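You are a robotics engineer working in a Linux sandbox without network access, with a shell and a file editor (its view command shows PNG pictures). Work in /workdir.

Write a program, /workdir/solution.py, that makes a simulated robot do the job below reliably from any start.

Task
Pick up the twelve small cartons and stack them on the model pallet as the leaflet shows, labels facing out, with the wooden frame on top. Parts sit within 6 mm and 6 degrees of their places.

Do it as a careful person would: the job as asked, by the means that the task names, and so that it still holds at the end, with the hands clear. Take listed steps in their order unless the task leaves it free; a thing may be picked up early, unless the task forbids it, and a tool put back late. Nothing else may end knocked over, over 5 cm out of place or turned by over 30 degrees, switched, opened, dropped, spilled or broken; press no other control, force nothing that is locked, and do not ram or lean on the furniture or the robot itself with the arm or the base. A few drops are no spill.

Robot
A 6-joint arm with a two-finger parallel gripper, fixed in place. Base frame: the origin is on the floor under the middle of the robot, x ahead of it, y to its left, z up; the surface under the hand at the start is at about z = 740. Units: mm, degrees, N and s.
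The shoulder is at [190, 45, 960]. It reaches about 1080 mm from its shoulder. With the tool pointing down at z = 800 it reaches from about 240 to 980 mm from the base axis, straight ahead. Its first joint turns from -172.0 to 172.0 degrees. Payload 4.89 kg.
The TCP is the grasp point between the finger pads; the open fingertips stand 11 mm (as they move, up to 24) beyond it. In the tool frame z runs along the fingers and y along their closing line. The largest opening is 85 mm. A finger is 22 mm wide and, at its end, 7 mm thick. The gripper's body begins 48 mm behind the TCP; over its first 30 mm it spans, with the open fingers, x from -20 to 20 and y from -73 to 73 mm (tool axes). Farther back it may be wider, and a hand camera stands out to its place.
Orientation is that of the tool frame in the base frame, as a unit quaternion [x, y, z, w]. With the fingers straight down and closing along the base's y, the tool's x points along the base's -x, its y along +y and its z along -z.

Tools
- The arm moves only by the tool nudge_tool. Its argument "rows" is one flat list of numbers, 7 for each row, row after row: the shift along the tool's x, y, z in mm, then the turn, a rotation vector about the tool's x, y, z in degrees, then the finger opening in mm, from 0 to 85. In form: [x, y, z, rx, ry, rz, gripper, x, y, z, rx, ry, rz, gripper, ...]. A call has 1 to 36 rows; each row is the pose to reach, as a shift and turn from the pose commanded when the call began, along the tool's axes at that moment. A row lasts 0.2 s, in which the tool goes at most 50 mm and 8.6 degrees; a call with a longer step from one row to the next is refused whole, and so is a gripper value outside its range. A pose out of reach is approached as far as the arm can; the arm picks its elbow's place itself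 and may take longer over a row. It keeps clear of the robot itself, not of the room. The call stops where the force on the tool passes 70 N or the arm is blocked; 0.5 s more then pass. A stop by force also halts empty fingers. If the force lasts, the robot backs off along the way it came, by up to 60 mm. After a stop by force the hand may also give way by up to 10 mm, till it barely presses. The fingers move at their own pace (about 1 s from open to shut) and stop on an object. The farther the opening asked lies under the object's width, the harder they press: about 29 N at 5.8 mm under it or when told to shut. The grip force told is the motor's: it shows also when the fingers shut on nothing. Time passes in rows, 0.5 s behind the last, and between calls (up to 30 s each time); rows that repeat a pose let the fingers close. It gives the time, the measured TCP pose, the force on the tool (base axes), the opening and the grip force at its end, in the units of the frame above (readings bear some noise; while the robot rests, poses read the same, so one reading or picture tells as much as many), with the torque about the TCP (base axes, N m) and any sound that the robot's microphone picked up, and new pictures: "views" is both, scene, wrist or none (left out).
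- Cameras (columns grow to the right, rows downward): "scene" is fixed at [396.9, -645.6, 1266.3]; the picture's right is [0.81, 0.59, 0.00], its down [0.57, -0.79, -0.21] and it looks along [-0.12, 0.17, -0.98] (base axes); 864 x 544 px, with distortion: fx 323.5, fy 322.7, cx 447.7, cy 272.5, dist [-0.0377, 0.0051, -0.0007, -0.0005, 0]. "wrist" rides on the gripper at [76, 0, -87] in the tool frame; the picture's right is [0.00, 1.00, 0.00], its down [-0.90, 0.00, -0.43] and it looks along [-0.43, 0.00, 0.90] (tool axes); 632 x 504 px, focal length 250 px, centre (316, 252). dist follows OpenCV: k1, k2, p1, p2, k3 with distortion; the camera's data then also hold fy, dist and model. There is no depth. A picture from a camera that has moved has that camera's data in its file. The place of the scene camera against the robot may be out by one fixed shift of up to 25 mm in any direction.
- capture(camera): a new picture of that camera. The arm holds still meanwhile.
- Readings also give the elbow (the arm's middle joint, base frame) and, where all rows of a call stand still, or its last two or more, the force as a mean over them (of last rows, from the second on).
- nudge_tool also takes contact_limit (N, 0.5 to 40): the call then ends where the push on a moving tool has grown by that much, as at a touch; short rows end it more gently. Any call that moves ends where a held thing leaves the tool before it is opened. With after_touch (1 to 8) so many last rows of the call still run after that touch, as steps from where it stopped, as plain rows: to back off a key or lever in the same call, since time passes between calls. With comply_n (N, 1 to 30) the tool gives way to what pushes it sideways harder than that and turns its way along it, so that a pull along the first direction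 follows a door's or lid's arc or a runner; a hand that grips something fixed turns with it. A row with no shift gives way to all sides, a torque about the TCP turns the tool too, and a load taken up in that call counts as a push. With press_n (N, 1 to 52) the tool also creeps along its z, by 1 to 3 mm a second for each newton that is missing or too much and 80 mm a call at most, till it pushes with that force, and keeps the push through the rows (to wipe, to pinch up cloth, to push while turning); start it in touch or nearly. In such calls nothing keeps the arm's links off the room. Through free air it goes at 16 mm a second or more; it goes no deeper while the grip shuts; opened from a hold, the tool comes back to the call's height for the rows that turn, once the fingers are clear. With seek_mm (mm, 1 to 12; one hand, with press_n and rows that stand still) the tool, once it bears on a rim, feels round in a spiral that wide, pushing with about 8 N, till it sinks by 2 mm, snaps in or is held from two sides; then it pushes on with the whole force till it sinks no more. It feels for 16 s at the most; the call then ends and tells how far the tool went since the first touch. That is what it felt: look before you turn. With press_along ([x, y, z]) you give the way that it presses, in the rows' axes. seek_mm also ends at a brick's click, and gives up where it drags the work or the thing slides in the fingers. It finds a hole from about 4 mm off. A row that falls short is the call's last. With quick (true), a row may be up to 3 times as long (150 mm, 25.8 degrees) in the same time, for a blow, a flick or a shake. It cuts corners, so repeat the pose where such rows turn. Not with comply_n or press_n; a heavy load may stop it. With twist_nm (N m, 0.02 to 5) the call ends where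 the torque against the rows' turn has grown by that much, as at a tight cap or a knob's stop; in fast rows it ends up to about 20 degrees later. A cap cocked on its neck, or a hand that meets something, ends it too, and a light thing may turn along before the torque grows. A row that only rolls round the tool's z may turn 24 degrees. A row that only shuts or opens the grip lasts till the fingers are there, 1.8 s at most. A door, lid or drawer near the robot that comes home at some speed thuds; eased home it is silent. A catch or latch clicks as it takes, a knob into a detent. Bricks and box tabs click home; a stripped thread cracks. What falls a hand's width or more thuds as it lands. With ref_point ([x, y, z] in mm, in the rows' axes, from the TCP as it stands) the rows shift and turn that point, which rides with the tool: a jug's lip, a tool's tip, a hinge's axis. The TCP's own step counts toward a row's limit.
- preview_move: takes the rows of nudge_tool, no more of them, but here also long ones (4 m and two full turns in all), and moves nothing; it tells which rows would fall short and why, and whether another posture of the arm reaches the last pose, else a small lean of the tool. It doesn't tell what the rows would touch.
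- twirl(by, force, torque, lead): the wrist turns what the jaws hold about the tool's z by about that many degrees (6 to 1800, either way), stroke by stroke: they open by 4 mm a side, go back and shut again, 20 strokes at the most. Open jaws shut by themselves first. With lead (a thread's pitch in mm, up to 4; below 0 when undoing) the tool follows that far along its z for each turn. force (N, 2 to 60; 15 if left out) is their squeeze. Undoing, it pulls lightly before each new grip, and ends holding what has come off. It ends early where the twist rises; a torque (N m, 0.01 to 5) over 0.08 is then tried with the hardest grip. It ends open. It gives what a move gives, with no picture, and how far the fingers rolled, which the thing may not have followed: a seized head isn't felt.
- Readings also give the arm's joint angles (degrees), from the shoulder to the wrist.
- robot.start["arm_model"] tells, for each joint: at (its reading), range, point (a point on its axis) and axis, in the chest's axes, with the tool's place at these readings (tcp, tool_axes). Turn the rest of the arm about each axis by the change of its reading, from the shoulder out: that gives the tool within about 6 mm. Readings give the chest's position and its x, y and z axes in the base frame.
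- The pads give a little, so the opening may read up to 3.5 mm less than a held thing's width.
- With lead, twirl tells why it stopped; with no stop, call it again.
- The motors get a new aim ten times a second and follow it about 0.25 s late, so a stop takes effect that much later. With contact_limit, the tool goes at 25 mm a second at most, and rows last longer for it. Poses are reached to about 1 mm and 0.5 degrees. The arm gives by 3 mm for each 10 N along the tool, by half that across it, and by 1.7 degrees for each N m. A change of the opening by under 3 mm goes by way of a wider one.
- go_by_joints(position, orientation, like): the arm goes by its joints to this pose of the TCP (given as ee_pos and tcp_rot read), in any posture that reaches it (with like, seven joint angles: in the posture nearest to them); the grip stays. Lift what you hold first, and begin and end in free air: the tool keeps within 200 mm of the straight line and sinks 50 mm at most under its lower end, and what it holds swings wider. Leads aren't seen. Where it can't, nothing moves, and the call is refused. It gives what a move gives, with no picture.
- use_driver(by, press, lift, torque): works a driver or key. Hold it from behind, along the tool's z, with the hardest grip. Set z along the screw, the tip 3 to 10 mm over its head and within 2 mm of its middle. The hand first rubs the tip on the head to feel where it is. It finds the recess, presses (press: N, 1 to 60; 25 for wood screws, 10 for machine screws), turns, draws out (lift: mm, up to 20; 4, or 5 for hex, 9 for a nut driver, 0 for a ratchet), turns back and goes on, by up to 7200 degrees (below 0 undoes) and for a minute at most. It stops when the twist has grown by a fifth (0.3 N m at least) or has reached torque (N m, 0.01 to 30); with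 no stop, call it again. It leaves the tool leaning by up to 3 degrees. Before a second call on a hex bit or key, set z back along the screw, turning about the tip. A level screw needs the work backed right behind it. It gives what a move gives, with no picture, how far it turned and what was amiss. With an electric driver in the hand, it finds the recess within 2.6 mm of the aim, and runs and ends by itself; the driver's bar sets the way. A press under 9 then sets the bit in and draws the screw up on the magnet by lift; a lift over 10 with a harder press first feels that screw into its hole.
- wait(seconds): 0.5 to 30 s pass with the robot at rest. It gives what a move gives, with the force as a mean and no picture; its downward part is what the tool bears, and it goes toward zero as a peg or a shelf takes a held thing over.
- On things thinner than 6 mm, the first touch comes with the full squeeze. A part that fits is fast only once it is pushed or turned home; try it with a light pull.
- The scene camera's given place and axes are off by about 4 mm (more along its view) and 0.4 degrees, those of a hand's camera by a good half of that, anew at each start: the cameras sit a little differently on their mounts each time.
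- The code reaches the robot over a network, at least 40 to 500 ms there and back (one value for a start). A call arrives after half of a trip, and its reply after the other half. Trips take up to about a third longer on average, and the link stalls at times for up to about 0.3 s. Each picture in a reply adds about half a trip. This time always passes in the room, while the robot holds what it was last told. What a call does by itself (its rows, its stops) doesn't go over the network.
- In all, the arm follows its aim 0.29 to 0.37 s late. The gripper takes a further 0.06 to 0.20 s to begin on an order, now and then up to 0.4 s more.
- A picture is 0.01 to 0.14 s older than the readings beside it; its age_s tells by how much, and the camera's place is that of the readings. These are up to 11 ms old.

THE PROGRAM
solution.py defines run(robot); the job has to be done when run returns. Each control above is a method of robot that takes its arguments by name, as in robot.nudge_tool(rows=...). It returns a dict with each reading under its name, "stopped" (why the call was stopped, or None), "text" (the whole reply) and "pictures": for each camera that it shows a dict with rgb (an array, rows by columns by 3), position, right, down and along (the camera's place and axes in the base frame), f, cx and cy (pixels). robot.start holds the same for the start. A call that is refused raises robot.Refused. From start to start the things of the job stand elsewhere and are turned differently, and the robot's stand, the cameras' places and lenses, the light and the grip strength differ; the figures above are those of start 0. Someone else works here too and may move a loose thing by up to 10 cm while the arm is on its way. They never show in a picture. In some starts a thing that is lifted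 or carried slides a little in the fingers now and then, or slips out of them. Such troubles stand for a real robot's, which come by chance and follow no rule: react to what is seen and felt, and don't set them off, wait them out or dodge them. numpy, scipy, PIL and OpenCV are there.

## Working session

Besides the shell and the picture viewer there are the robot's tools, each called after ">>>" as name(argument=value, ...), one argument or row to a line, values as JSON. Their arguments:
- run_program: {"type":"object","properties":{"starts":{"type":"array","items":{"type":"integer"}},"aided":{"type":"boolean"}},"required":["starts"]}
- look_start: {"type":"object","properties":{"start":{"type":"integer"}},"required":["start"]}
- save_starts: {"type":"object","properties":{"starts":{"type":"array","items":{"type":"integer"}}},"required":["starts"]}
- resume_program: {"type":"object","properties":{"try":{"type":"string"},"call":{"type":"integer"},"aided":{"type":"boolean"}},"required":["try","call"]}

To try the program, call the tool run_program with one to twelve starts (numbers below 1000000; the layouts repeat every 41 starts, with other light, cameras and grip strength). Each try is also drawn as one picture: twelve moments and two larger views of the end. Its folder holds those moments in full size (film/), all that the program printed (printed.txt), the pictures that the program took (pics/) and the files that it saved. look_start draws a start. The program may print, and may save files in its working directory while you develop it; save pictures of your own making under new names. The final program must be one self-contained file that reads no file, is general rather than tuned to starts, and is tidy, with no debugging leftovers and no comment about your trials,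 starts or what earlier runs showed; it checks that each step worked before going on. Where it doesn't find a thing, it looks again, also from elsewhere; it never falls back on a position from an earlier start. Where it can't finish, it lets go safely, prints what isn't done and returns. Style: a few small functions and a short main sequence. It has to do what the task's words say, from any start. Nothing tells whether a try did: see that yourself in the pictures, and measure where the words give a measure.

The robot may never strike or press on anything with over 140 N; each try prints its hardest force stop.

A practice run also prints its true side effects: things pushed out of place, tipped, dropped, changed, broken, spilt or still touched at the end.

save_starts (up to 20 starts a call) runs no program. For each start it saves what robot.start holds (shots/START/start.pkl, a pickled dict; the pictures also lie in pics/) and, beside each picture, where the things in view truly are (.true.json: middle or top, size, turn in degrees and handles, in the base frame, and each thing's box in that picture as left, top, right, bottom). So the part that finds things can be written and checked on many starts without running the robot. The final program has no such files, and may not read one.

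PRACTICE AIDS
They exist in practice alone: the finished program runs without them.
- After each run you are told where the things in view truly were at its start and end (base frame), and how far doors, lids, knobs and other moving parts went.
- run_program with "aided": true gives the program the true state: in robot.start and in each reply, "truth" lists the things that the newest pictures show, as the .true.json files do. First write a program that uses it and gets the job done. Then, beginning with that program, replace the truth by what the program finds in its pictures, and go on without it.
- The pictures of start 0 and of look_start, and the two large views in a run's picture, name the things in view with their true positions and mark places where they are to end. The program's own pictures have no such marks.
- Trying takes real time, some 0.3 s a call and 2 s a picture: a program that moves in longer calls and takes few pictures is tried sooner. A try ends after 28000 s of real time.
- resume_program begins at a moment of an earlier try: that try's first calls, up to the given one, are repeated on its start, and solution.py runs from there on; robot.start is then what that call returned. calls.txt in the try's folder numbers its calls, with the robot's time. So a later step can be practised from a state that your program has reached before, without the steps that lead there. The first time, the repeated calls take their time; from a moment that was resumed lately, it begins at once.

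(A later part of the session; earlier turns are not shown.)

>>> run_program(
  starts=[2,3,6,8,9,18,19,23,28,31,32,33],
  aided=true,
)

```text
start 2: the program ran to its end; ended at 447 s after 226 calls; force stops 0; side effects: none; picture: runs/013_start2/film.png
truly, at the start (base frame, mm): small carton middle [234.0, -522.0, 761.0], turned -169.0 degrees; small carton middle [384.0, -634.0, 761.0], turned -134.0 degrees; small carton middle [467.0, -934.0, 761.0], turned 30.0 degrees; small carton middle [463.0, -719.0, 761.0], turned 4.0 degrees; small carton middle [97.0, -653.0, 761.0], turned -119.0 degrees; small carton middle [194.0, -696.0, 761.0], turned 49.0 degrees; small carton middle [273.0, -755.0, 761.0], turned -121.0 degrees; small carton middle [355.0, -890.0, 761.0], turned 50.0 degrees; small carton middle [526.0, -272.0, 761.0], turned 158.0 degrees; small carton middle [382.0, -385.0, 761.0], turned 72.0 degrees; small carton middle [666.0, -240.0, 761.0], turned -24.0 degrees; small carton middle [782.0, -400.0, 761.0], turned -67.0 degrees; top frame middle [803.0, -111.0, 748.0], turned 20.0 degrees
truly, at the end (base frame, mm): small carton middle [481.0, -443.0, 788.0], turned -135.0 degrees; small carton middle [516.0, -555.0, 872.0], turned 44.0 degrees; small carton middle [553.0, -482.0, 872.0], turned 135.0 degrees; small carton middle [444.0, -516.0, 872.0], turned -45.0 degrees; small carton middle [480.0, -553.0, 830.0], turned -45.0 degrees; small carton middle [481.0, -444.0, 872.0], turned -135.0 degrees; small carton middle [443.0, -516.0, 788.0], turned -45.0 degrees; small carton middle [444.0, -481.0, 830.0], turned -135.0 degrees; top frame middle [498.0, -499.0, 901.0], turned 45.0 degrees; model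 pallet middle [498.0, -499.0, 755.0], turned -135.0 degrees; leaflet middle [792.0, -688.0, 873.0], turned -128.0 degrees
CAL 19 [ 498.6 -499.1  765.4] 44.92 mount [1.87, 1.07, 4.98, -0.28, -0.14, 0.21] err [ 0.6 -0.1 -1.6] -0.1 tilt 0/0 [12, 1, 1]
Trying anew: the fingers met something on their way down
Trying anew: stopped in row 8: the held thing left the tool; the commanded pose is now the measured one
PUSH 192 378.4 carton [ 467.6 -932.8  806.1  113.6  -40. ] 85 [-84.3 147.6   0. ] err [ 0.5 -0.1 -1.6] -0.2 tilt 0/0
The twelve cartons and the frame are stacked.
END 226 447.2 real 574 cpu 43

start 3: the program ran to its end; ended at 550 s after 256 calls; force stops 0; side effects: none; picture: runs/013_start3/film.png
truly, at the start (base frame, mm): small carton middle [308.0, -520.0, 761.0], turned -157.0 degrees; small carton middle [416.0, -428.0, 761.0], turned -149.0 degrees; small carton middle [458.0, -658.0, 761.0], turned -158.0 degrees; small carton middle [550.0, -725.0, 761.0], turned -100.0 degrees; small carton middle [167.0, -667.0, 761.0], turned 20.0 degrees; small carton middle [263.0, -725.0, 761.0], turned 51.0 degrees; small carton middle [358.0, -745.0, 761.0], turned -144.0 degrees; small carton middle [468.0, -936.0, 761.0], turned 26.0 degrees; small carton middle [515.0, -337.0, 761.0], turned -170.0 degrees; small carton middle [884.0, -396.0, 761.0], turned 35.0 degrees; small carton middle [744.0, -567.0, 761.0], turned -141.0 degrees; small carton middle [687.0, -304.0, 761.0], turned -44.0 degrees; top frame middle [869.0, -149.0, 748.0], turned -44.0 degrees; model pallet middle [569.0, -499.0, 755.0], turned -135.0 degrees
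truly, at the end (base frame, mm): small carton middle [585.0, -443.0, 830.0], turned 134.0 degrees; small carton middle [552.0, -444.0, 788.0], turned -135.0 degrees; small carton middle [514.0, -516.0, 788.0], turned -44.0 degrees; small carton middle [623.0, -517.0, 830.0], turned 45.0 degrees; small carton middle [624.0, -481.0, 872.0], turned 135.0 degrees; small carton middle [551.0, -445.0, 872.0], turned -135.0 degrees; small carton middle [551.0, -554.0, 830.0], turned -45.0 degrees; small carton middle [588.0, -553.0, 872.0], turned 45.0 degrees; small carton middle [624.0, -481.0, 788.0], turned 134.0 degrees; small carton middle [513.0, -515.0, 872.0], turned -45.0 degrees; small carton middle [587.0, -552.0, 788.0], turned 45.0 degrees; small carton middle [515.0, -480.0, 830.0], turned -135.0 degrees; top frame middle [568.0, -498.0, 901.0], turned -46.0 degrees; model pallet middle [569.0, -499.0, 755.0], turned -135.0 degrees; leaflet middle [828.0, -726.0, 873.0], turned -140.0 degrees
CAL 19 [ 569.5 -499.4  764.8] 44.92 mount [2.07, -2.1, -4.37, -0.06, 0.16, -0.08] err [ 0.5 -0.4 -2.2] -0.1 tilt 0/0 [12, 1, 1]
Trying anew: stopped in row 11: the held thing left the tool; the commanded pose is now the measured one
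Trying anew: stopped in row 1: the held thing left the tool; the commanded pose is now the measured one
RUMMAGE 151 3 15s (array([ 515.8, -481. ,  827.8]), [0.0, 0.03, 1.0], 'err [ 0.8 -1.  -2.2] -0.3 tilt 0/2')
Trying anew: stopped in row 20: the held thing left the tool; the commanded pose is now the measured one
PUSH 222 480.1 carton [ 467.5 -935.8  805.5  113.5  -40. ] 85 [-61.3 158.6   0. ] err [ 0.2 -0.8 -2.2] 0.0 tilt 0/0
The twelve cartons and the frame are stacked.
END 256 549.8 real 694 cpu 62

start 6: the program ran to its end; ended at 541 s after 238 calls; force stops 0; side effects: none; picture: runs/013_start6/film.png
truly, at the start (base frame, mm): small carton middle [280.0, -726.0, 761.0], turned 123.0 degrees; small carton middle [356.0, -617.0, 761.0], turned 46.0 degrees; small carton middle [414.0, -660.0, 761.0], turned 51.0 degrees; small carton middle [484.0, -762.0, 761.0], turned -45.0 degrees; small carton middle [228.0, -602.0, 761.0], turned 94.0 degrees; small carton middle [489.0, -907.0, 761.0], turned -121.0 degrees; small carton middle [116.0, -747.0, 761.0], turned 80.0 degrees; small carton middle [357.0, -892.0, 761.0], turned -102.0 degrees; small carton middle [700.0, -126.0, 761.0], turned -142.0 degrees; small carton middle [573.0, -309.0, 761.0], turned -22.0 degrees; small carton middle [685.0, -405.0, 761.0], turned -144.0 degrees; small carton middle [773.0, -470.0, 761.0], turned 132.0 degrees; top frame middle [870.0, -286.0, 748.0], turned 92.0 degrees; model pallet middle [534.0, -534.0, 755.0], turned -135.0 degrees
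truly, at the end (base frame, mm): small carton middle [516.0, -590.0, 830.0], turned -45.0 degrees; small carton middle [515.0, -479.0, 788.0], turned -135.0 degrees; small carton middle [479.0, -551.0, 788.0], turned -46.0 degrees; small carton middle [588.0, -552.0, 830.0], turned 45.0 degrees; small carton middle [552.0, -479.0, 830.0], turned 135.0 degrees; small carton middle [551.0, -589.0, 872.0], turned 45.0 degrees; small carton middle [589.0, -516.0, 872.0], turned 135.0 degrees; small carton middle [479.0, -552.0, 872.0], turned -45.0 degrees; small carton middle [516.0, -479.0, 872.0], turned -135.0 degrees; small carton middle [551.0, -588.0, 788.0], turned 46.0 degrees; small carton middle [588.0, -515.0, 788.0], turned 135.0 degrees; small carton middle [479.0, -515.0, 830.0], turned -135.0 degrees; top frame middle [533.0, -534.0, 901.0], turned 135.0 degrees; model pallet middle [534.0, -534.0, 755.0], turned -135.0 degrees; leaflet middle [816.0, -723.0, 873.0], turned -130.0 degrees
CAL 17 [ 534.4 -533.3  765. ] 44.89 mount [-0.29, 0.53, 2.04, 0.3, 0.24, -0.31] err [ 0.4  0.7 -2. ] -0.1 tilt 0/0 [12, 1, 1]
Trying anew: stopped in row 11: the held thing left the tool; the commanded pose is now the measured one
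Trying anew: stopped in row 15: the held thing left the tool; the commanded pose is now the measured one
PUSH 203 461.2 carton [ 490.7 -909.3  806.5  115.4  -30. ] 85 [-54.  118.3   0. ] err [ 0.4  0.8 -2. ] -0.5 tilt 0/0
The twelve cartons and the frame are stacked.
END 238 541.3 real 654 cpu 44

start 8: the program ran to its end; ended at 462 s after 223 calls; force stops 0; side effects: none; picture: runs/013_start8/film.png
truly, at the start (base frame, mm): small carton middle [125.0, -561.0, 761.0], turned 36.0 degrees; small carton middle [351.0, -328.0, 761.0], turned 63.0 degrees; small carton middle [217.0, -626.0, 761.0], turned 118.0 degrees; small carton middle [259.0, -808.0, 761.0], turned -83.0 degrees; small carton middle [291.0, -421.0, 761.0], turned 152.0 degrees; small carton middle [352.0, -732.0, 761.0], turned -10.0 degrees; small carton middle [30.0, -721.0, 761.0], turned 14.0 degrees; small carton middle [165.0, -742.0, 761.0], turned 29.0 degrees; small carton middle [505.0, -293.0, 761.0], turned -103.0 degrees; small carton middle [576.0, -128.0, 761.0], turned 166.0 degrees; small carton middle [593.0, -354.0, 761.0], turned -143.0 degrees; small carton middle [576.0, -568.0, 761.0], turned -118.0 degrees; top frame middle [764.0, -194.0, 748.0], turned 79.0 degrees
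truly, at the end (base frame, mm): small carton middle [410.0, -551.0, 830.0], turned -46.0 degrees; small carton middle [482.0, -480.0, 788.0], turned 135.0 degrees; small carton middle [373.0, -480.0, 830.0], turned -135.0 degrees; small carton middle [373.0, -516.0, 872.0], turned -45.0 degrees; small carton middle [374.0, -517.0, 788.0], turned -45.0 degrees; small carton middle [445.0, -443.0, 830.0], turned 135.0 degrees; small carton middle [446.0, -552.0, 872.0], turned 45.0 degrees; small carton middle [410.0, -445.0, 872.0], turned -134.0 degrees; small carton middle [446.0, -555.0, 788.0], turned 45.0 degrees; small carton middle [483.0, -481.0, 872.0], turned 135.0 degrees; small carton middle [483.0, -515.0, 830.0], turned 45.0 degrees; small carton middle [411.0, -442.0, 788.0], turned -135.0 degrees; top frame middle [429.0, -500.0, 901.0], turned 45.0 degrees; model pallet middle [428.0, -499.0, 755.0], turned -135.0 degrees; leaflet middle [633.0, -740.0, 873.0], turned -135.0 degrees
CAL 19 [ 427.9 -497.9  765.1] 45.04 mount [0.02, -0.53, 0.68, -0.03, 0.07, 0.03] err [-0.1  1.1 -1.9] 0.0 tilt 0/0 [12, 1, 1]
Trying anew: stopped in row 18: the held thing left the tool; the commanded pose is now the measured one
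Trying anew: stopped in row 1: the held thing left the tool; the commanded pose is now the measured one
The twelve cartons and the frame are stacked.
END 223 461.5 real 591 cpu 41

start 9: the program ran to its end; ended at 388 s after 201 calls; force stops 0; side effects: none; picture: runs/013_start9/film.png
truly, at the start (base frame, mm): small carton middle [325.0, -506.0, 761.0], turned 102.0 degrees; small carton middle [437.0, -554.0, 761.0], turned 54.0 degrees; small carton middle [475.0, -621.0, 761.0], turned 45.0 degrees; small carton middle [597.0, -677.0, 761.0], turned -63.0 degrees; small carton middle [438.0, -383.0, 761.0], turned 148.0 degrees; small carton middle [229.0, -609.0, 761.0], turned 36.0 degrees; small carton middle [439.0, -808.0, 761.0], turned -126.0 degrees; small carton middle [269.0, -726.0, 761.0], turned -51.0 degrees; small carton middle [647.0, -176.0, 761.0], turned 29.0 degrees; small carton middle [768.0, -334.0, 761.0], turned 132.0 degrees; small carton middle [553.0, -274.0, 761.0], turned -113.0 degrees; small carton middle [961.0, -396.0, 761.0], turned -129.0 degrees; top frame middle [919.0, -104.0, 748.0], turned 22.0 degrees; model pallet middle [605.0, -463.0, 755.0], turned -135.0 degrees
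truly, at the end (base frame, mm): small carton middle [621.0, -407.0, 830.0], turned 135.0 degrees; small carton middle [622.0, -519.0, 788.0], turned 45.0 degrees; small carton middle [549.0, -481.0, 788.0], turned -45.0 degrees; small carton middle [550.0, -446.0, 830.0], turned -135.0 degrees; small carton middle [587.0, -408.0, 788.0], turned -135.0 degrees; small carton middle [587.0, -409.0, 872.0], turned -134.0 degrees; small carton middle [551.0, -481.0, 872.0], turned -46.0 degrees; small carton middle [659.0, -445.0, 872.0], turned 135.0 degrees; small carton middle [586.0, -517.0, 830.0], turned -45.0 degrees; small carton middle [660.0, -482.0, 830.0], turned 45.0 degrees; small carton middle [658.0, -444.0, 788.0], turned 135.0 degrees; small carton middle [623.0, -518.0, 872.0], turned 45.0 degrees; top frame middle [604.0, -462.0, 901.0], turned 45.0 degrees; model pallet middle [605.0, -463.0, 755.0], turned -135.0 degrees; leaflet middle [830.0, -719.0, 873.0], turned -138.0 degrees
CAL 19 [ 604.3 -464.   765.5] 44.97 mount [0.02, -0.19, 2.98, 0.26, 0.0, -0.3] err [-0.7 -1.  -1.5] -0.0 tilt 0/0 [12, 1, 1]
PUSH 166 319.7 carton [ 964.2 -397.9  807.   156.2  -30. ] 85 [-86.1  26.2   0. ] err [-0.2 -1.2 -1.5] 0.1 tilt 0/0
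The twelve cartons and the frame are stacked.
END 201 387.6 real 516 cpu 36

start 18: the program ran to its end; ended at 491 s after 246 calls; force stops 0; side effects: none; picture: runs/013_start18/film.png
truly, at the start (base frame, mm): small carton middle [350.0, -485.0, 761.0], turned -137.0 degrees; small carton middle [380.0, -574.0, 761.0], turned -138.0 degrees; small carton middle [435.0, -637.0, 761.0], turned 34.0 degrees; small carton middle [523.0, -731.0, 761.0], turned 167.0 degrees; small carton middle [236.0, -571.0, 761.0], turned -143.0 degrees; small carton middle [288.0, -690.0, 761.0], turned 35.0 degrees; small carton middle [319.0, -802.0, 761.0], turned -114.0 degrees; small carton middle [525.0, -915.0, 761.0], turned 12.0 degrees; small carton middle [635.0, -256.0, 761.0], turned 31.0 degrees; small carton middle [450.0, -406.0, 761.0], turned 21.0 degrees; small carton middle [696.0, -593.0, 761.0], turned -145.0 degrees; small carton middle [779.0, -473.0, 761.0], turned 42.0 degrees; top frame middle [865.0, -208.0, 748.0], turned -51.0 degrees
truly, at the end (base frame, mm): small carton middle [624.0, -518.0, 830.0], turned 45.0 degrees; small carton middle [625.0, -481.0, 788.0], turned 136.0 degrees; small carton middle [552.0, -553.0, 830.0], turned -45.0 degrees; small carton middle [515.0, -480.0, 830.0], turned -135.0 degrees; small carton middle [552.0, -443.0, 872.0], turned -135.0 degrees; small carton middle [514.0, -517.0, 872.0], turned -45.0 degrees; small carton middle [624.0, -481.0, 872.0], turned 135.0 degrees; small carton middle [587.0, -554.0, 872.0], turned 45.0 degrees; small carton middle [587.0, -444.0, 830.0], turned 135.0 degrees; small carton middle [515.0, -516.0, 788.0], turned -45.0 degrees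; small carton middle [552.0, -444.0, 788.0], turned -134.0 degrees; small carton middle [587.0, -554.0, 788.0], turned 45.0 degrees; top frame middle [570.0, -497.0, 901.0], turned -45.0 degrees; model pallet middle [569.0, -499.0, 755.0], turned -135.0 degrees; leaflet middle [831.0, -686.0, 873.0], turned -136.0 degrees
CAL 19 [ 569.4 -499.4  764.6] 44.89 mount [-1.75, -0.09, -1.09, 0.22, 0.09, -0.11] err [ 0.4 -0.4 -2.4] -0.1 tilt 0/0 [12, 1, 1]
Trying anew: the fingers did not close on the carton
Trying anew: stopped in row 12: the held thing left the tool; the commanded pose is now the measured one
PUSH 196 391.8 carton [ 524.4 -914.7  805.3  116.9  -40. ] 85 [-65.2 157.    0. ] err [ 0.3 -0.5 -2.4] -0.6 tilt 0/0
Trying anew: stopped in row 1: the held thing left the tool; the commanded pose is now the measured one
The twelve cartons and the frame are stacked.
END 246 490.8 real 652 cpu 56

start 19: the program ran to its end; ended at 498 s after 224 calls; force stops 0; side effects: none; picture: runs/013_start19/film.png
truly, at the start (base frame, mm): small carton middle [207.0, -632.0, 761.0], turned 76.0 degrees; small carton middle [295.0, -689.0, 761.0], turned -131.0 degrees; small carton middle [367.0, -726.0, 761.0], turned -140.0 degrees; small carton middle [498.0, -817.0, 761.0], turned -103.0 degrees; small carton middle [336.0, -508.0, 761.0], turned 102.0 degrees; small carton middle [450.0, -964.0, 761.0], turned -150.0 degrees; small carton middle [178.0, -798.0, 761.0], turned 168.0 degrees; small carton middle [318.0, -916.0, 761.0], turned 83.0 degrees; small carton middle [551.0, -333.0, 761.0], turned -107.0 degrees; small carton middle [597.0, -728.0, 761.0], turned 41.0 degrees; small carton middle [646.0, -485.0, 761.0], turned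 -16.0 degrees; small carton middle [863.0, -436.0, 761.0], turned -20.0 degrees; top frame middle [709.0, -219.0, 748.0], turned -101.0 degrees
truly, at the end (base frame, mm): small carton middle [481.0, -625.0, 830.0], turned -45.0 degrees; small carton middle [554.0, -587.0, 830.0], turned 44.0 degrees; small carton middle [516.0, -624.0, 788.0], turned 45.0 degrees; small carton middle [444.0, -551.0, 830.0], turned -135.0 degrees; small carton middle [480.0, -514.0, 788.0], turned -135.0 degrees; small carton middle [516.0, -625.0, 872.0], turned 45.0 degrees; small carton middle [553.0, -552.0, 872.0], turned 135.0 degrees; small carton middle [482.0, -514.0, 872.0], turned -135.0 degrees; small carton middle [516.0, -514.0, 830.0], turned 135.0 degrees; small carton middle [553.0, -553.0, 788.0], turned 135.0 degrees; small carton middle [443.0, -587.0, 788.0], turned -45.0 degrees; small carton middle [444.0, -587.0, 872.0], turned -45.0 degrees; top frame middle [498.0, -569.0, 901.0], turned -135.0 degrees; model pallet middle [498.0, -569.0, 755.0], turned -135.0 degrees; leaflet middle [782.0, -763.0, 873.0], turned -134.0 degrees
CAL 23 [ 499.3 -569.5  764.4] 44.94 mount [2.12, 0.21, 1.85, 0.2, 0.1, -0.41] err [ 1.3 -0.5 -2.6] -0.1 tilt 0/0 [12, 1, 1]
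Trying anew: stopped in row 1: the held thing left the tool; the commanded pose is now the measured one
PUSH 189 419.1 carton [ 450.5 -963.7  805.   112.1  -40. ] 85 [-57.1 160.1   0. ] err [ 1.2 -0.6 -2.6] -0.2 tilt 0/0
The twelve cartons and the frame are stacked.
END 224 497.5 real 619 cpu 52

start 23: the program ran to its end; ended at 650 s after 254 calls; force stops 0; side effects: none; picture: runs/013_start23/film.png
truly, at the start (base frame, mm): small carton middle [285.0, -551.0, 761.0], turned -153.0 degrees; small carton middle [389.0, -606.0, 761.0], turned 10.0 degrees; small carton middle [723.0, -558.0, 761.0], turned 46.0 degrees; small carton middle [526.0, -739.0, 761.0], turned 50.0 degrees; small carton middle [135.0, -675.0, 761.0], turned 26.0 degrees; small carton middle [256.0, -695.0, 761.0], turned -138.0 degrees; small carton middle [436.0, -696.0, 761.0], turned -140.0 degrees; small carton middle [406.0, -940.0, 761.0], turned 29.0 degrees; small carton middle [692.0, -155.0, 761.0], turned -138.0 degrees; small carton middle [578.0, -259.0, 761.0], turned 1.0 degrees; small carton middle [706.0, -363.0, 761.0], turned 110.0 degrees; small carton middle [839.0, -464.0, 761.0], turned 57.0 degrees; top frame middle [904.0, -195.0, 748.0], turned -68.0 degrees
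truly, at the end (base frame, mm): small carton middle [551.0, -554.0, 830.0], turned -45.0 degrees; small carton middle [552.0, -443.0, 788.0], turned -135.0 degrees; small carton middle [586.0, -553.0, 788.0], turned 45.0 degrees; small carton middle [586.0, -443.0, 830.0], turned 135.0 degrees; small carton middle [623.0, -480.0, 872.0], turned 135.0 degrees; small carton middle [550.0, -444.0, 872.0], turned -135.0 degrees; small carton middle [625.0, -517.0, 830.0], turned 45.0 degrees; small carton middle [587.0, -554.0, 872.0], turned 45.0 degrees; small carton middle [513.0, -515.0, 872.0], turned -45.0 degrees; small carton middle [624.0, -480.0, 788.0], turned 135.0 degrees; small carton middle [513.0, -515.0, 788.0], turned -45.0 degrees; small carton middle [514.0, -481.0, 830.0], turned -135.0 degrees; top frame middle [569.0, -499.0, 901.0], turned -45.0 degrees; model pallet middle [569.0, -498.0, 755.0], turned -135.0 degrees; leaflet middle [848.0, -690.0, 873.0], turned -137.0 degrees
CAL 21 [ 568.6 -499.6  765.5] 44.99 mount [-0.87, -2.03, -1.14, -0.16, -0.25, -0.18] err [-0.4 -0.6 -1.5] -0.0 tilt 0/0 [12, 1, 1]
Trying anew: stopped in row 10: the held thing left the tool; the commanded pose is now the measured one
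RUMMAGE 37 3 15s (array([ 657.8, -576. ,  764.6]), [0.0, 0.26, 0.97], 'err [-0.2 -2.  -3.4] 0.1 tilt 18/15')
PUSH 78 220.7 carton [ 661.3 -571.5  815.6  136.     0. ] 85 [-55.7 -70.7  -0. ] err [-0.4 -2.2 -3.4] 0.2 tilt 18/15
PUSH 87 254.2 carton [ 653.7 -584.6  804.7  135.     0. ] 85 [-51.3 -74.    0. ] err [ 0.3 -1.5 -3.5] -0.4 tilt 3/0
Trying anew: stopped in row 1: the held thing left the tool; the commanded pose is now the measured one
PUSH 220 569.6 carton [ 406.6 -944.2  807.   110.2  -30. ] 85 [-38.8 124.1   0. ] err [-0.3 -0.9 -1.5] 0.3 tilt 0/0
The twelve cartons and the frame are stacked.
END 254 649.7 real 787 cpu 102

start 28: the program ran to its end; ended at 436 s after 200 calls; force stops 0; side effects: none; picture: runs/013_start28/film.png
truly, at the start (base frame, mm): small carton middle [317.0, -456.0, 761.0], turned -32.0 degrees; small carton middle [274.0, -588.0, 761.0], turned -41.0 degrees; small carton middle [356.0, -694.0, 761.0], turned 42.0 degrees; small carton middle [412.0, -821.0, 761.0], turned 68.0 degrees; small carton middle [71.0, -814.0, 761.0], turned -71.0 degrees; small carton middle [214.0, -688.0, 761.0], turned 45.0 degrees; small carton middle [103.0, -661.0, 761.0], turned -76.0 degrees; small carton middle [363.0, -980.0, 761.0], turned -112.0 degrees; small carton middle [671.0, -273.0, 761.0], turned 34.0 degrees; small carton middle [606.0, -455.0, 761.0], turned -46.0 degrees; small carton middle [569.0, -680.0, 761.0], turned 27.0 degrees; small carton middle [567.0, -215.0, 761.0], turned 80.0 degrees; top frame middle [785.0, -419.0, 748.0], turned -42.0 degrees; model pallet middle [463.0, -534.0, 755.0], turned -135.0 degrees
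truly, at the end (base frame, mm): small carton middle [446.0, -477.0, 788.0], turned -136.0 degrees; small carton middle [518.0, -553.0, 830.0], turned 45.0 degrees; small carton middle [482.0, -590.0, 788.0], turned 45.0 degrees; small carton middle [482.0, -479.0, 830.0], turned 135.0 degrees; small carton middle [519.0, -516.0, 872.0], turned 135.0 degrees; small carton middle [408.0, -516.0, 830.0], turned -135.0 degrees; small carton middle [446.0, -480.0, 872.0], turned -135.0 degrees; small carton middle [481.0, -589.0, 872.0], turned 45.0 degrees; small carton middle [444.0, -589.0, 830.0], turned -45.0 degrees; small carton middle [407.0, -552.0, 788.0], turned -45.0 degrees; small carton middle [518.0, -517.0, 788.0], turned 135.0 degrees; small carton middle [410.0, -552.0, 872.0], turned -45.0 degrees; top frame middle [463.0, -535.0, 901.0], turned -45.0 degrees; model pallet middle [463.0, -534.0, 755.0], turned -135.0 degrees; leaflet middle [734.0, -755.0, 873.0], turned -135.0 degrees
CAL 17 [ 462.8 -533.4  765.7] 44.86 mount [2.03, 0.1, 1.52, 0.01, 0.3, -0.06] err [-0.2  0.6 -1.3] -0.1 tilt 0/0 [12, 1, 1]
PUSH 165 356.2 carton [ 362.  -978.1  806.3  107.2  -40. ] 85 [-29.1 126.7   0. ] err [-0.2  1.  -1.3] 0.3 tilt 0/0
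The twelve cartons and the frame are stacked.
END 200 436.3 real 563 cpu 42

start 31: the program ran to its end; ended at 4189 s after 1536 calls; force stops 0; side effects: pl carton7 on the floor; picture: runs/013_start31/film.png
truly, at the start (base frame, mm): small carton middle [205.0, -628.0, 761.0], turned 53.0 degrees; small carton middle [245.0, -711.0, 761.0], turned -126.0 degrees; small carton middle [298.0, -540.0, 761.0], turned -122.0 degrees; small carton middle [396.0, -931.0, 761.0], turned 159.0 degrees; small carton middle [50.0, -816.0, 761.0], turned -34.0 degrees; small carton middle [212.0, -900.0, 761.0], turned 139.0 degrees; small carton middle [345.0, -730.0, 761.0], turned 36.0 degrees; small carton middle [291.0, -987.0, 761.0], turned 33.0 degrees; small carton middle [488.0, -332.0, 761.0], turned -168.0 degrees; small carton middle [697.0, -520.0, 761.0], turned 164.0 degrees; top frame middle [726.0, -217.0, 748.0], turned -126.0 degrees
truly, at the end (base frame, mm): small carton middle [380.0, -435.0, 790.0], turned 89.0 degrees; small carton middle [518.0, -587.0, 788.0], turned 135.0 degrees; small carton middle [447.0, -550.0, 788.0], turned -136.0 degrees; small carton middle [516.0, -624.0, 830.0], turned 45.0 degrees; small carton middle [481.0, -551.0, 830.0], turned 135.0 degrees; small carton middle [682.0, -658.0, 765.0], turned -68.0 degrees; small carton middle [83.0, -458.0, 21.0], turned -153.0 degrees; small carton middle [407.0, -622.0, 788.0], turned -45.0 degrees; small carton middle [480.0, -658.0, 788.0], turned 45.0 degrees; small carton middle [409.0, -588.0, 830.0], turned -134.0 degrees; small carton middle [647.0, -685.0, 765.0], turned 111.0 degrees; small carton middle [564.0, -519.0, 767.0],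 turned 106.0 degrees; top frame middle [245.0, -710.0, 748.0], turned -135.0 degrees
ed in row 18: the held thing left the tool; the commanded pose is now the measured one
RUMMAGE 415 3 8s
Trying anew: stopped in row 1: the held thing left the tool; the commanded pose is now the measured one
RUMMAGE 466 3 18s (array([ 504.2, -544.6,  830.1]), [-0.0, 0.91, -0.42], 'err [ 0.2 -1.6  0.1] 1.2 tilt 0/115')
Trying anew: the fingers met something on their way down
RUMMAGE 508 3 15s (array([ 504.6, -545. ,  834.1]), [0.09, 0.14, -0.99], 'err [ 0.6 -2.   4.1] -178.9 tilt 0/171')
Trying anew: the arm fell short
RUMMAGE 554 3 18s (array([ 447.9, -660.2,  827.9]), [0.01, -0.0, 1.0], 'err [ 0.9 -0.2 -2.1] -0.1 tilt 0/1')
Trying anew: the fingers met something on their way down
RUMMAGE 598 3 21s (array([ 443. , -554.3,  852.9]), [-0.56, 0.03, 0.83], 'err [ 1.  -0.3 -2.1] -0.4 tilt 34/34')
Trying anew: the arm fell short
RUMMAGE 646 3 23s (array([ 414.6, -692.7,  827.9]), [0.01, 0.01, 1.0], 'err [ 1.6  0.3 -2.1] 0.0 tilt 0/1')
Trying anew: the arm fell short
RUMMAGE 701 3 23s (array([ 397.6, -637.8,  785.4]), [0.0, -0.0, 1.0], 'err [ 0.6  0.2 -2.6] 0.3 tilt 0/0')
Trying anew: no way is free
RUMMAGE 789 3 12s (array([ 448.9, -549.6,  786.2]), [-0.02, 0.0, 1.0], 'err [ 1.9  0.4 -1.8] 0.4 tilt 0/1')
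Trying anew: the fingers met something on their way down
RUMMAGE 831 3 19s (array([ 464.9, -684.4,  785.7]), [-0.01, -0.02, 1.0], 'err [ 0.9 -0.4 -2.3] 0.3 tilt 0/1')
RUMMAGE 886 3 17s (array([ 569.6, -665.2,  774.8]), [0.26, 0.11, 0.96], 'err [ 1.6  0.8 -2.2] -0.3 tilt 18/16')
Trying anew: the fingers met something on their way down
RUMMAGE 928 3 23s
Trying anew: the fingers met something on their way down
RUMMAGE 970 3 23s (array([ 556.7, -569.1,  789.3]), [0.44, 0.9, 0.03], 'err [ -7.3 -50.1  22.3] 114.6 tilt 92/88')
RUMMAGE 1029 3 16s (array([ 683.6, -658.6,  763.7]), [0.02, -1.0, -0.0], 'err [ 1.6 -0.6 -1.3] -0.0 tilt 90/90')
RUMMAGE 1084 3 11s (array([ 650.1, -683.3,  762.1]), [0.04, -0.04, -1.0], 'err [ 3.1  1.7 -2.9] 178.9 tilt 90/177')
RUMMAGE 1184 3 15s (array([ 392.1, -493.9,  767.7]), [-0.06, -1.0, -0.05], 'err [ 3.1 -0.9  0.7] 0.0 tilt 90/93')
RUMMAGE 1234 3 13s
RUMMAGE 1283 3 14s
RUMMAGE 1332 3 13s (array([ 381.6, -434.3,  788.1]), [1.0, -0.0, -0.01], 'err [ 1.6  0.7 -1.9] 160.8 tilt 90/90')
RUMMAGE 1383 3 16s (array([ 381.5, -434.4,  787.6]), [1.0, -0.0, -0.01], 'err [ 1.5  0.6 -2.4] 154.7 tilt 90/90')
RUMMAGE 1433 3 16s
RUMMAGE 1469 3 13s
RUMMAGE 1505 3 17s
Not done: nothing that is left can be found and taken.
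END 1536 4188.8 real 4987 cpu 1081

start 32: the program ran to its end; ended at 454 s after 223 calls; force stops 0; side effects: none; picture: runs/013_start32/film.png
truly, at the start (base frame, mm): small carton middle [308.0, -518.0, 761.0], turned 73.0 degrees; small carton middle [343.0, -622.0, 761.0], turned -122.0 degrees; small carton middle [567.0, -701.0, 761.0], turned 161.0 degrees; small carton middle [781.0, -528.0, 761.0], turned -137.0 degrees; small carton middle [166.0, -645.0, 761.0], turned 57.0 degrees; small carton middle [434.0, -924.0, 761.0], turned 49.0 degrees; small carton middle [369.0, -737.0, 761.0], turned -105.0 degrees; small carton middle [556.0, -841.0, 761.0], turned 159.0 degrees; small carton middle [438.0, -393.0, 761.0], turned -127.0 degrees; small carton middle [828.0, -408.0, 761.0], turned -31.0 degrees; small carton middle [723.0, -335.0, 761.0], turned -111.0 degrees; small carton middle [951.0, -364.0, 761.0], turned -1.0 degrees; top frame middle [872.0, -161.0, 748.0], turned 60.0 degrees
truly, at the end (base frame, mm): small carton middle [587.0, -444.0, 830.0], turned 135.0 degrees; small carton middle [624.0, -516.0, 830.0], turned 45.0 degrees; small carton middle [552.0, -444.0, 788.0], turned -135.0 degrees; small carton middle [623.0, -481.0, 788.0], turned 135.0 degrees; small carton middle [623.0, -481.0, 872.0], turned 135.0 degrees; small carton middle [587.0, -552.0, 872.0], turned 45.0 degrees; small carton middle [551.0, -552.0, 830.0], turned -45.0 degrees; small carton middle [514.0, -515.0, 872.0], turned -45.0 degrees; small carton middle [514.0, -516.0, 788.0], turned -45.0 degrees; small carton middle [514.0, -481.0, 830.0], turned -135.0 degrees; small carton middle [586.0, -554.0, 788.0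], turned 45.0 degrees; small carton middle [553.0, -445.0, 872.0], turned -135.0 degrees; top frame middle [567.0, -498.0, 901.0], turned 45.0 degrees; model pallet middle [569.0, -499.0, 755.0], turned -135.0 degrees; leaflet middle [842.0, -724.0, 873.0], turned -137.0 degrees
CAL 21 [ 568.5 -498.8  764.9] 44.88 mount [2.9, 0.49, 1.99, 0.06, -0.03, 0.05] err [-0.5  0.2 -2.1] -0.1 tilt 0/0 [12, 1, 1]
Trying anew: stopped in row 1: the held thing left the tool; the commanded pose is now the measured one
PUSH 189 388.7 carton [ 434.4 -927.3  806.4  112.   -30. ] 85 [-27.5  85.7   0. ] err [-0.5  0.1 -2.1] -0.0 tilt 0/0
The twelve cartons and the frame are stacked.
END 223 454.1 real 603 cpu 42

start 33: the program ran to its end; ended at 469 s after 205 calls; force stops 0; side effects: none; picture: runs/013_start33/film.png
truly, at the start (base frame, mm): small carton middle [263.0, -642.0, 761.0], turned 82.0 degrees; small carton middle [343.0, -723.0, 761.0], turned -119.0 degrees; small carton middle [359.0, -541.0, 761.0], turned -99.0 degrees; small carton middle [417.0, -820.0, 761.0], turned 115.0 degrees; small carton middle [141.0, -760.0, 761.0], turned 75.0 degrees; small carton middle [172.0, -894.0, 761.0], turned 47.0 degrees; small carton middle [307.0, -899.0, 761.0], turned -131.0 degrees; small carton middle [445.0, -961.0, 761.0], turned 55.0 degrees; small carton middle [624.0, -283.0, 761.0], turned -162.0 degrees; small carton middle [524.0, -371.0, 761.0], turned -151.0 degrees; small carton middle [685.0, -424.0, 761.0], turned -15.0 degrees; small carton middle [763.0, -562.0, 761.0], turned -26.0 degrees; top frame middle [826.0, -303.0, 748.0], turned -117.0 degrees
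truly, at the end (base frame, mm): small carton middle [479.0, -588.0, 830.0], turned -135.0 degrees; small carton middle [516.0, -550.0, 788.0], turned -135.0 degrees; small carton middle [479.0, -622.0, 788.0], turned -45.0 degrees; small carton middle [550.0, -549.0, 830.0], turned 135.0 degrees; small carton middle [516.0, -551.0, 872.0], turned -135.0 degrees; small carton middle [588.0, -587.0, 872.0], turned 135.0 degrees; small carton middle [479.0, -624.0, 872.0], turned -45.0 degrees; small carton middle [553.0, -660.0, 872.0], turned 45.0 degrees; small carton middle [517.0, -661.0, 830.0], turned -45.0 degrees; small carton middle [552.0, -659.0, 788.0], turned 45.0 degrees; small carton middle [589.0, -623.0, 830.0], turned 45.0 degrees; small carton middle [589.0, -587.0, 788.0], turned 135.0 degrees; top frame middle [534.0, -605.0, 901.0], turned -135.0 degrees; model pallet middle [534.0, -605.0, 755.0], turned -135.0 degrees; leaflet middle [835.0, -797.0, 873.0], turned -136.0 degrees
CAL 19 [ 534.1 -604.3  765. ] 44.93 mount [1.55, -3.2, -1.78, 0.14, 0.22, 0.06] err [ 0.1  0.7 -2. ] -0.1 tilt 0/0 [12, 1, 1]
PUSH 171 396.4 carton [ 445.3 -960.   805.6  111.9  -40. ] 85 [-50.3 119.9   0. ] err [ 0.6 -0.2 -2. ] 0.2 tilt 0/0
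The twelve cartons and the frame are stacked.
END 205 468.5 real 624 cpu 44
```

```bash
cd /workdir; cut -c1-260 runs/013_start31/debug.txt | sed -n 8,110p
```

```text
  look 17 [ 492.8 -568.8  888.1  223.2   15.1] lost 0 new 0
  look 19 [ 432.6 -625.2  881.9  223.6  -25. ] lost 0 new 0
CAL 19 [ 464.  -604.7  765.7] 44.94 mount [2.15, 0.66, -3.06, 0.31, 0.08, -0.16] err [ 1.   0.3 -1.3] -0.1 tilt 0/0 [12, 1, 1]
PICK 21 53.6 carton [ 346.  -730.2  772.7  215.7    0. ] 68 [ 0.  0. 13.] err [ 1.  -0.2 -1.3] -0.3 tilt 0/0
  held 27 [-0.2  1.1  1.3] 0.5 err [ 1.7  0.3 -2.3] -0.3 tilt 1/1
  put 32 True seen off [-1.  -0.1  0. ] 0.3 grain 0.9 place err [ 2.1  0.6 -1.3] -0.1 tilt 0/0
PICK 34 81.7 carton [ 299.4 -539.9  772.7   57.8    0. ] 68 [ 0.  0. 13.] err [ 1.4  0.1 -1.3] -0.2 tilt 0/0
  held 40 [-1.1  0.6  1.5] 1.0 err [-0.1 -0.9 -2.2] -0.1 tilt 0/1
  put 45 True seen off [1.1 0.2 0. ] 0.1 grain 0.9 place err [ 0.3  0.2 -1.3] -0.1 tilt 0/0
PICK 47 106.3 carton [ 548.3 -431.8  772.7   21.9    0. ] 68 [ 0.  0. 13.] err [ 1.3  0.2 -1.3] -0.1 tilt 0/0
  held 53 [-2.1  0.7  1.1] 0.7 err [ 1.  -0.6 -2.3] -0.4 tilt 0/1
  put 58 True seen off [-0.9 -0.1  0. ] 0.3 grain 0.9 place err [ 1.8 -0.1 -1.3] -0.1 tilt 0/0
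PICK 60 134.0 carton [ 357.2 -430.5  772.7  187.3    0. ] 68 [-20.   0.  13.] err [ 0.   0.  -1.3] 0.3 tilt 0/0
  held 66 [-0.   0.4  1.5] 0.9 err [ 0.1 -0.6 -3. ] 0.1 tilt 0/1
  put 71 True seen off [1.7 1.1 0. ] 0.2 grain 0.9 place err [-0.4 -0.6 -1.3] -0.1 tilt 0/0
PICK 73 162.1 carton [ 246.  -710.8  772.7   53.8    0. ] 68 [ 0.  0. 13.] err [ 1.   0.2 -1.3] -0.2 tilt 0/0
  held 80 [-2.3 -0.1  1.4] 0.9 err [ 1.5  0.2 -2.9] 0.7 tilt 0/1
  put 85 True seen off [-0. -2.  0.] 0.5 grain 0.9 place err [ 0.8  1.5 -1.3] 0.9 tilt 0/0
PICK 87 192.2 carton [ 697.1 -519.9  772.7  163.7    0. ] 68 [ 0.  0. 13.] err [ 0.1  0.1 -1.3] -0.3 tilt 0/0
  held 93 [-0.8  0.7  1.2] 1.0 err [ 1.4 -0.7 -3. ] -0.1 tilt 0/1
  put 98 True seen off [ 1.  -0.3  0. ] 0.1 grain 0.9 place err [-0.3  0.1 -1.3] -0.1 tilt 0/0
PICK 100 218.8 carton [ 206.6 -628.1  772.7   52.9    0. ] 68 [ 0.  0. 13.] err [ 1.6 -0.1 -1.3] -0.1 tilt 0/0
  held 107 [-1.9 -0.7  1.9] 0.9 err [ 1.2  0.8 -3.2] -1.0 tilt 0/1
  put 112 True seen off [-1.   0.2  0. ] 0.3 grain 0.9 place err [ 2.1 -1.  -1.3] -0.1 tilt 0/0
PICK 114 249.1 carton [ 508.4 -327.3  772.7  191.7    0. ] 68 [20. -0. 13.] err [ 0.8  0.6 -1.3] -0.3 tilt 0/0
  held 121 [-0.2 -0.8  5.4] 6.1 err [-0.1  1.3 -4.3] -0.3 tilt 4/6
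  put 126 True seen off [ 0.8 -1.2  0. ] 0.5 grain 0.8 place err [ 0.2  1.4 -1.3] -0.1 tilt 0/0
  look 128 LOST carton[ 286.  -975.7  759.7]  
PICK 128 283.6 carton [ 205.4 -893.3  772.7  -41.6    0. ] 68 [10.  0. 13.] err [ 0.9  0.  -1.3] -0.6 tilt 0/0
  held 135 [-1.8  0.6  1. ] 0.8 err [ 1.7 -0.3 -2.8] -0.3 tilt 0/1
  look 140  NEW carton[ 291.  -984.9  759.7] err [-0.   2.1 -1.3] 0.6 tilt 0/0 
  put 140 True seen off [-0.5  2.3  0. ] 0.5 grain 0.8 place err [ 1.1 -2.4 -1.3] -0.1 tilt 0/0
PICK 142 314.7 carton [  50.4 -815.4  772.7  146.2    0. ] 68 [ 0.  0. 13.] err [ 0.4  0.6 -1.3] 0.2 tilt 0/0
  held 148 [0.2 0.8 1.5] 0.9 err [ 0.6 -0.7 -2.6] -0.1 tilt 1/1
  put 153 True seen off [-0.3 -0.2  0. ] 0.2 grain 0.9 place err [ 1.3  1.2 -1.3] -0.1 tilt 0/0
PUSH 155 343.4 carton [ 397.1 -934.3  807.2  109.9  -30. ] 85 [-11.8  48.6   0. ] err [ 0.6  0.1 -1.3] -0.8 tilt 0/0
  look 162  NEW carton[ 385.  -886.   759.7] err [ 1.  -0.  -1.3] -0.2 tilt 0/0 
PICK 164 366.2 carton [ 382.5 -885.3  772.3  -21.1   15. ] 68 [-0. -0. 13.] err [ 1.7 -0.5 -1.3] -0.1 tilt 0/0
  held 170 [-2.6 -0.6  1.8] 1.1 err [ 0.3  1.2 -3.6] -0.0 tilt 0/1
  put 175 True seen off [ 1.  -1.5  0. ] 0.0 grain 0.8 place err [-0.2  1.9 -1.3] -0.1 tilt 0/0
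PUSH 177 398.5 carton [ 292.5 -989.6  807.2  103.2  -30. ] 85 [-30.4 126.4   0. ] err [ 0.6  0.7 -1.3] -0.0 tilt 0/0
  look 184  NEW carton[ 262.3 -865.1  759.7] err [ 1.3 -0.1 -1.3] 0.0 tilt 0/0 
PICK 186 421.9 carton [ 278.8 -853.5  772.7   35.     0. ] 68 [-20.   0.  13.] err [ 1.5 -0.  -1.3] 0.0 tilt 0/0
  held 192 [-1.2  0.   2.2] 1.5 err [ 0.9 -0.2 -3.8] 0.9 tilt 0/2
  put 197 True seen off [1.2 0.8 0. ] 0.5 grain 0.9 place err [-0.4 -0.6 -1.3] -0.1 tilt 0/0
PICK 199 449.6 frame [ 779.8 -254.6  766.7   54.2    0. ] 42 [ -0. -64.  20.] err [ 1.9 -0.2 -1.3] 0.2 tilt 0/0
  held 205 [0.  0.8 1.1] 0.4 err [ 0.9  0.3 -2.7] 0.1 tilt 0/1
  look 210 LOST carton[ 519.8 -588.7  870.7]  
  put 210 True seen off [ 1.5 -1.3  0. ] 0.2 grain 1.0 place err [ 1.   1.3 -1.3] -0.1 tilt 0/0
RUMMAGE 217 3 13s
PICK 248 580.2 frame [ 508.7 -560.5  919.7  135.2    0. ] 42 [  0. -64.  20.] err [ 0.6  0.1 -1.3] 0.2 tilt 0/0
  held 254 [0.4 0.9 7.5] 1.1 err [ 0.8 -0.  -2. ] 0.2 tilt 1/1
  put 259 True seen off [-0.3 -0.4  0. ] 0.3 grain 1.0 place err [ 1.8  0.6 -1.3] 0.0 tilt 0/0
  look 263 LOST carton[ 520.3 -624.1  828.7] carton[ 482.6 -550.1  828.7]  
RUMMAGE 266 3 17s (array([ 519.8, -588.8,  869.8]), [-0.01, 0.01, 1.0], 'err [ 0.8  0.2 -2.2] -0.2 tilt 0/1')
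  look 281 LOST carton[ 447.  -549.9  786.7]  
PICK 297 714.0 carton [ 496.6 -645.3  883.7  224.5    0. ] 68 [20. -0. 13.] err [ 0.4 -0.3 -1.3] -0.5 tilt 0/0
  put 301 False
  put 301 False
  held 303 [-0.8 -0.4  1.1] 0.8 err [ 1.7  0.6 -2.9] -0.5 tilt 0/1
  put 308 True seen off [ 0.7 -0.1  0. ] 0.3 grain 0.8 place err [-0.1 -0.3 -1.3] 0.0 tilt 0/0
RUMMAGE 315 3 19s
PICK 346 852.6 carton [ 431.6 -565.   883.7  225.     0. ] 68 [-20.   0.  13.] err [ 0.8  0.2 -1.3] -0.0 tilt 0/0
  put 350 False
  put 350 False
  held 353 [0.  0.3 2.4] 0.9 err [-0.4 -0.1 -4.1] 0.2 tilt 0/1
  put 358 True seen off [2.7 0.4 0. ] 0.3 grain 0.9 place err [-1.7 -0.2 -1.3] 0.0 tilt 0/0
RUMMAGE 365 3 20s (array([ 482.5, -550.8,  827.6]), [0.0, 0.02, 1.0], 'err [ 0.5 -0.8 -2.4] -0.4 tilt 0/1')
PICK 396 1003.2 carton [ 519.6 -588.7  882.8  134.8    0. ] 68 [ 0.  0. 13.] err [ 0.6  0.3 -2.2] -0.2 tilt 0/1
  put 400 False
  put 400 False
  held 402 [-0.3  0.5  0.5] 0.5 err [ 1.  -0.4 -3.1] 0.1 tilt 1/1
  put 405 False
  put 405 False
  # 406 1026.5 put/put/visit [666.1, -503.0, 835.4] 38.5 [0.3, 0.0, 0.0] ['stopped in row 18: the held thing left the tool; the commanded pose is now the measured one']
Trying anew: stopped in row 18: the held thing left the tool; the commanded pose is now the measured one
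  look 410 LOST carton[ 518.7 -587.4  786.7] NEW carton[ 632.5 -480.6  759.7] err [ 1.5  0.4 -1.3] -0.2 tilt 0/0 
RUMMAGE 415 3 8s
  look 428 LOST carton[ 483.3 -658.5  786.7]  
PICK 446 1131.8 carton [ 387.2 -598.5  883.7  134.8    0. ] 68 [-30.  -0.  13.] err [ 0.3  0.2 -1.3] -0.2 tilt 0/0
  put 450 False
  held 453 [ -3.2  -0.7 -11. ] 5.9 err [-0.8  1.2 -1.4] -0.1 tilt 1/5
  put 455 False
  put 455 False
  put 455 False
  # 456 1153.0 put/put/visit [548.0, -610.9, 933.2] 39.6 [-0.3, 1.3, 0.2] ['stopped in row 1: the held thing left the tool; the commanded pose is now the measured one']
Trying anew: stopped in row 1: the held thing left the tool; the commanded pose is now the measured one
  look 461 LOST carton[ 483.  -550.4  827.6]  
RUMMAGE 466 3 18s (array([ 504.2, -544.6,  830.1]), [-0.0, 0.91, -0.42], 'err [ 0.2 -1.6  0.1] 1.2 tilt 0/115')
  look 481 LOST carton[ 504.2 -544.6  830.1]  
PICK 497 1270.6 carton [ 447.7 -660.   841.7  134.9    0. ] 68 [ 0.  0. 13.] err [ 0.7  0.  -1.3] -0.1 tilt 0/0
Trying anew: the fingers met something on their way down
RUMMAGE 508 3 15s (array([ 504.6, -545. ,  834.1]), [0.09, 0.14, -0.99], 'err [ 0.6 -2.   4.1] -178.9 tilt 0/171')
  look 525 LOST carton[ 504.6 -545.   834.1]  
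PICK 539 1384.0 carton [ 423.3 -572.2  841.7  225.     0. ] 68 [20. -0. 13.] err [ 0.1 -0.3 -1.3] -0.0 tilt 0/0
Trying anew: the arm fell short
  look 549 LOST carton[ 447.4 -660.2  828.7]  
  look 551 LOST carton[ 408.5 -622.1  786.7]  
  look 554 LOST carton[ 632.6 -480.8  759.7]  
RUMMAGE 554 3 18s (array([ 447.9, -660.2,  827.9]), [0.01, -0.0, 1.0], 'err [ 0.9 -0.2 -2.1] -0.1 tilt 0/1')
  look 557  NEW carton[ 632.1 -480.8  759.7] err [ 1.1  0.2 -1.3] -0.3 tilt 0/0 
  look 586 LOST carton[ 632.4 -480.8  759.7]  
PICK 586 1515.5 carton [ 448.  -660.5  840.9  -45.     0. ] 68 [ 0.  0. 13.] err [ 1.  -0.5 -2.1] -0.0 tilt 0/1
```

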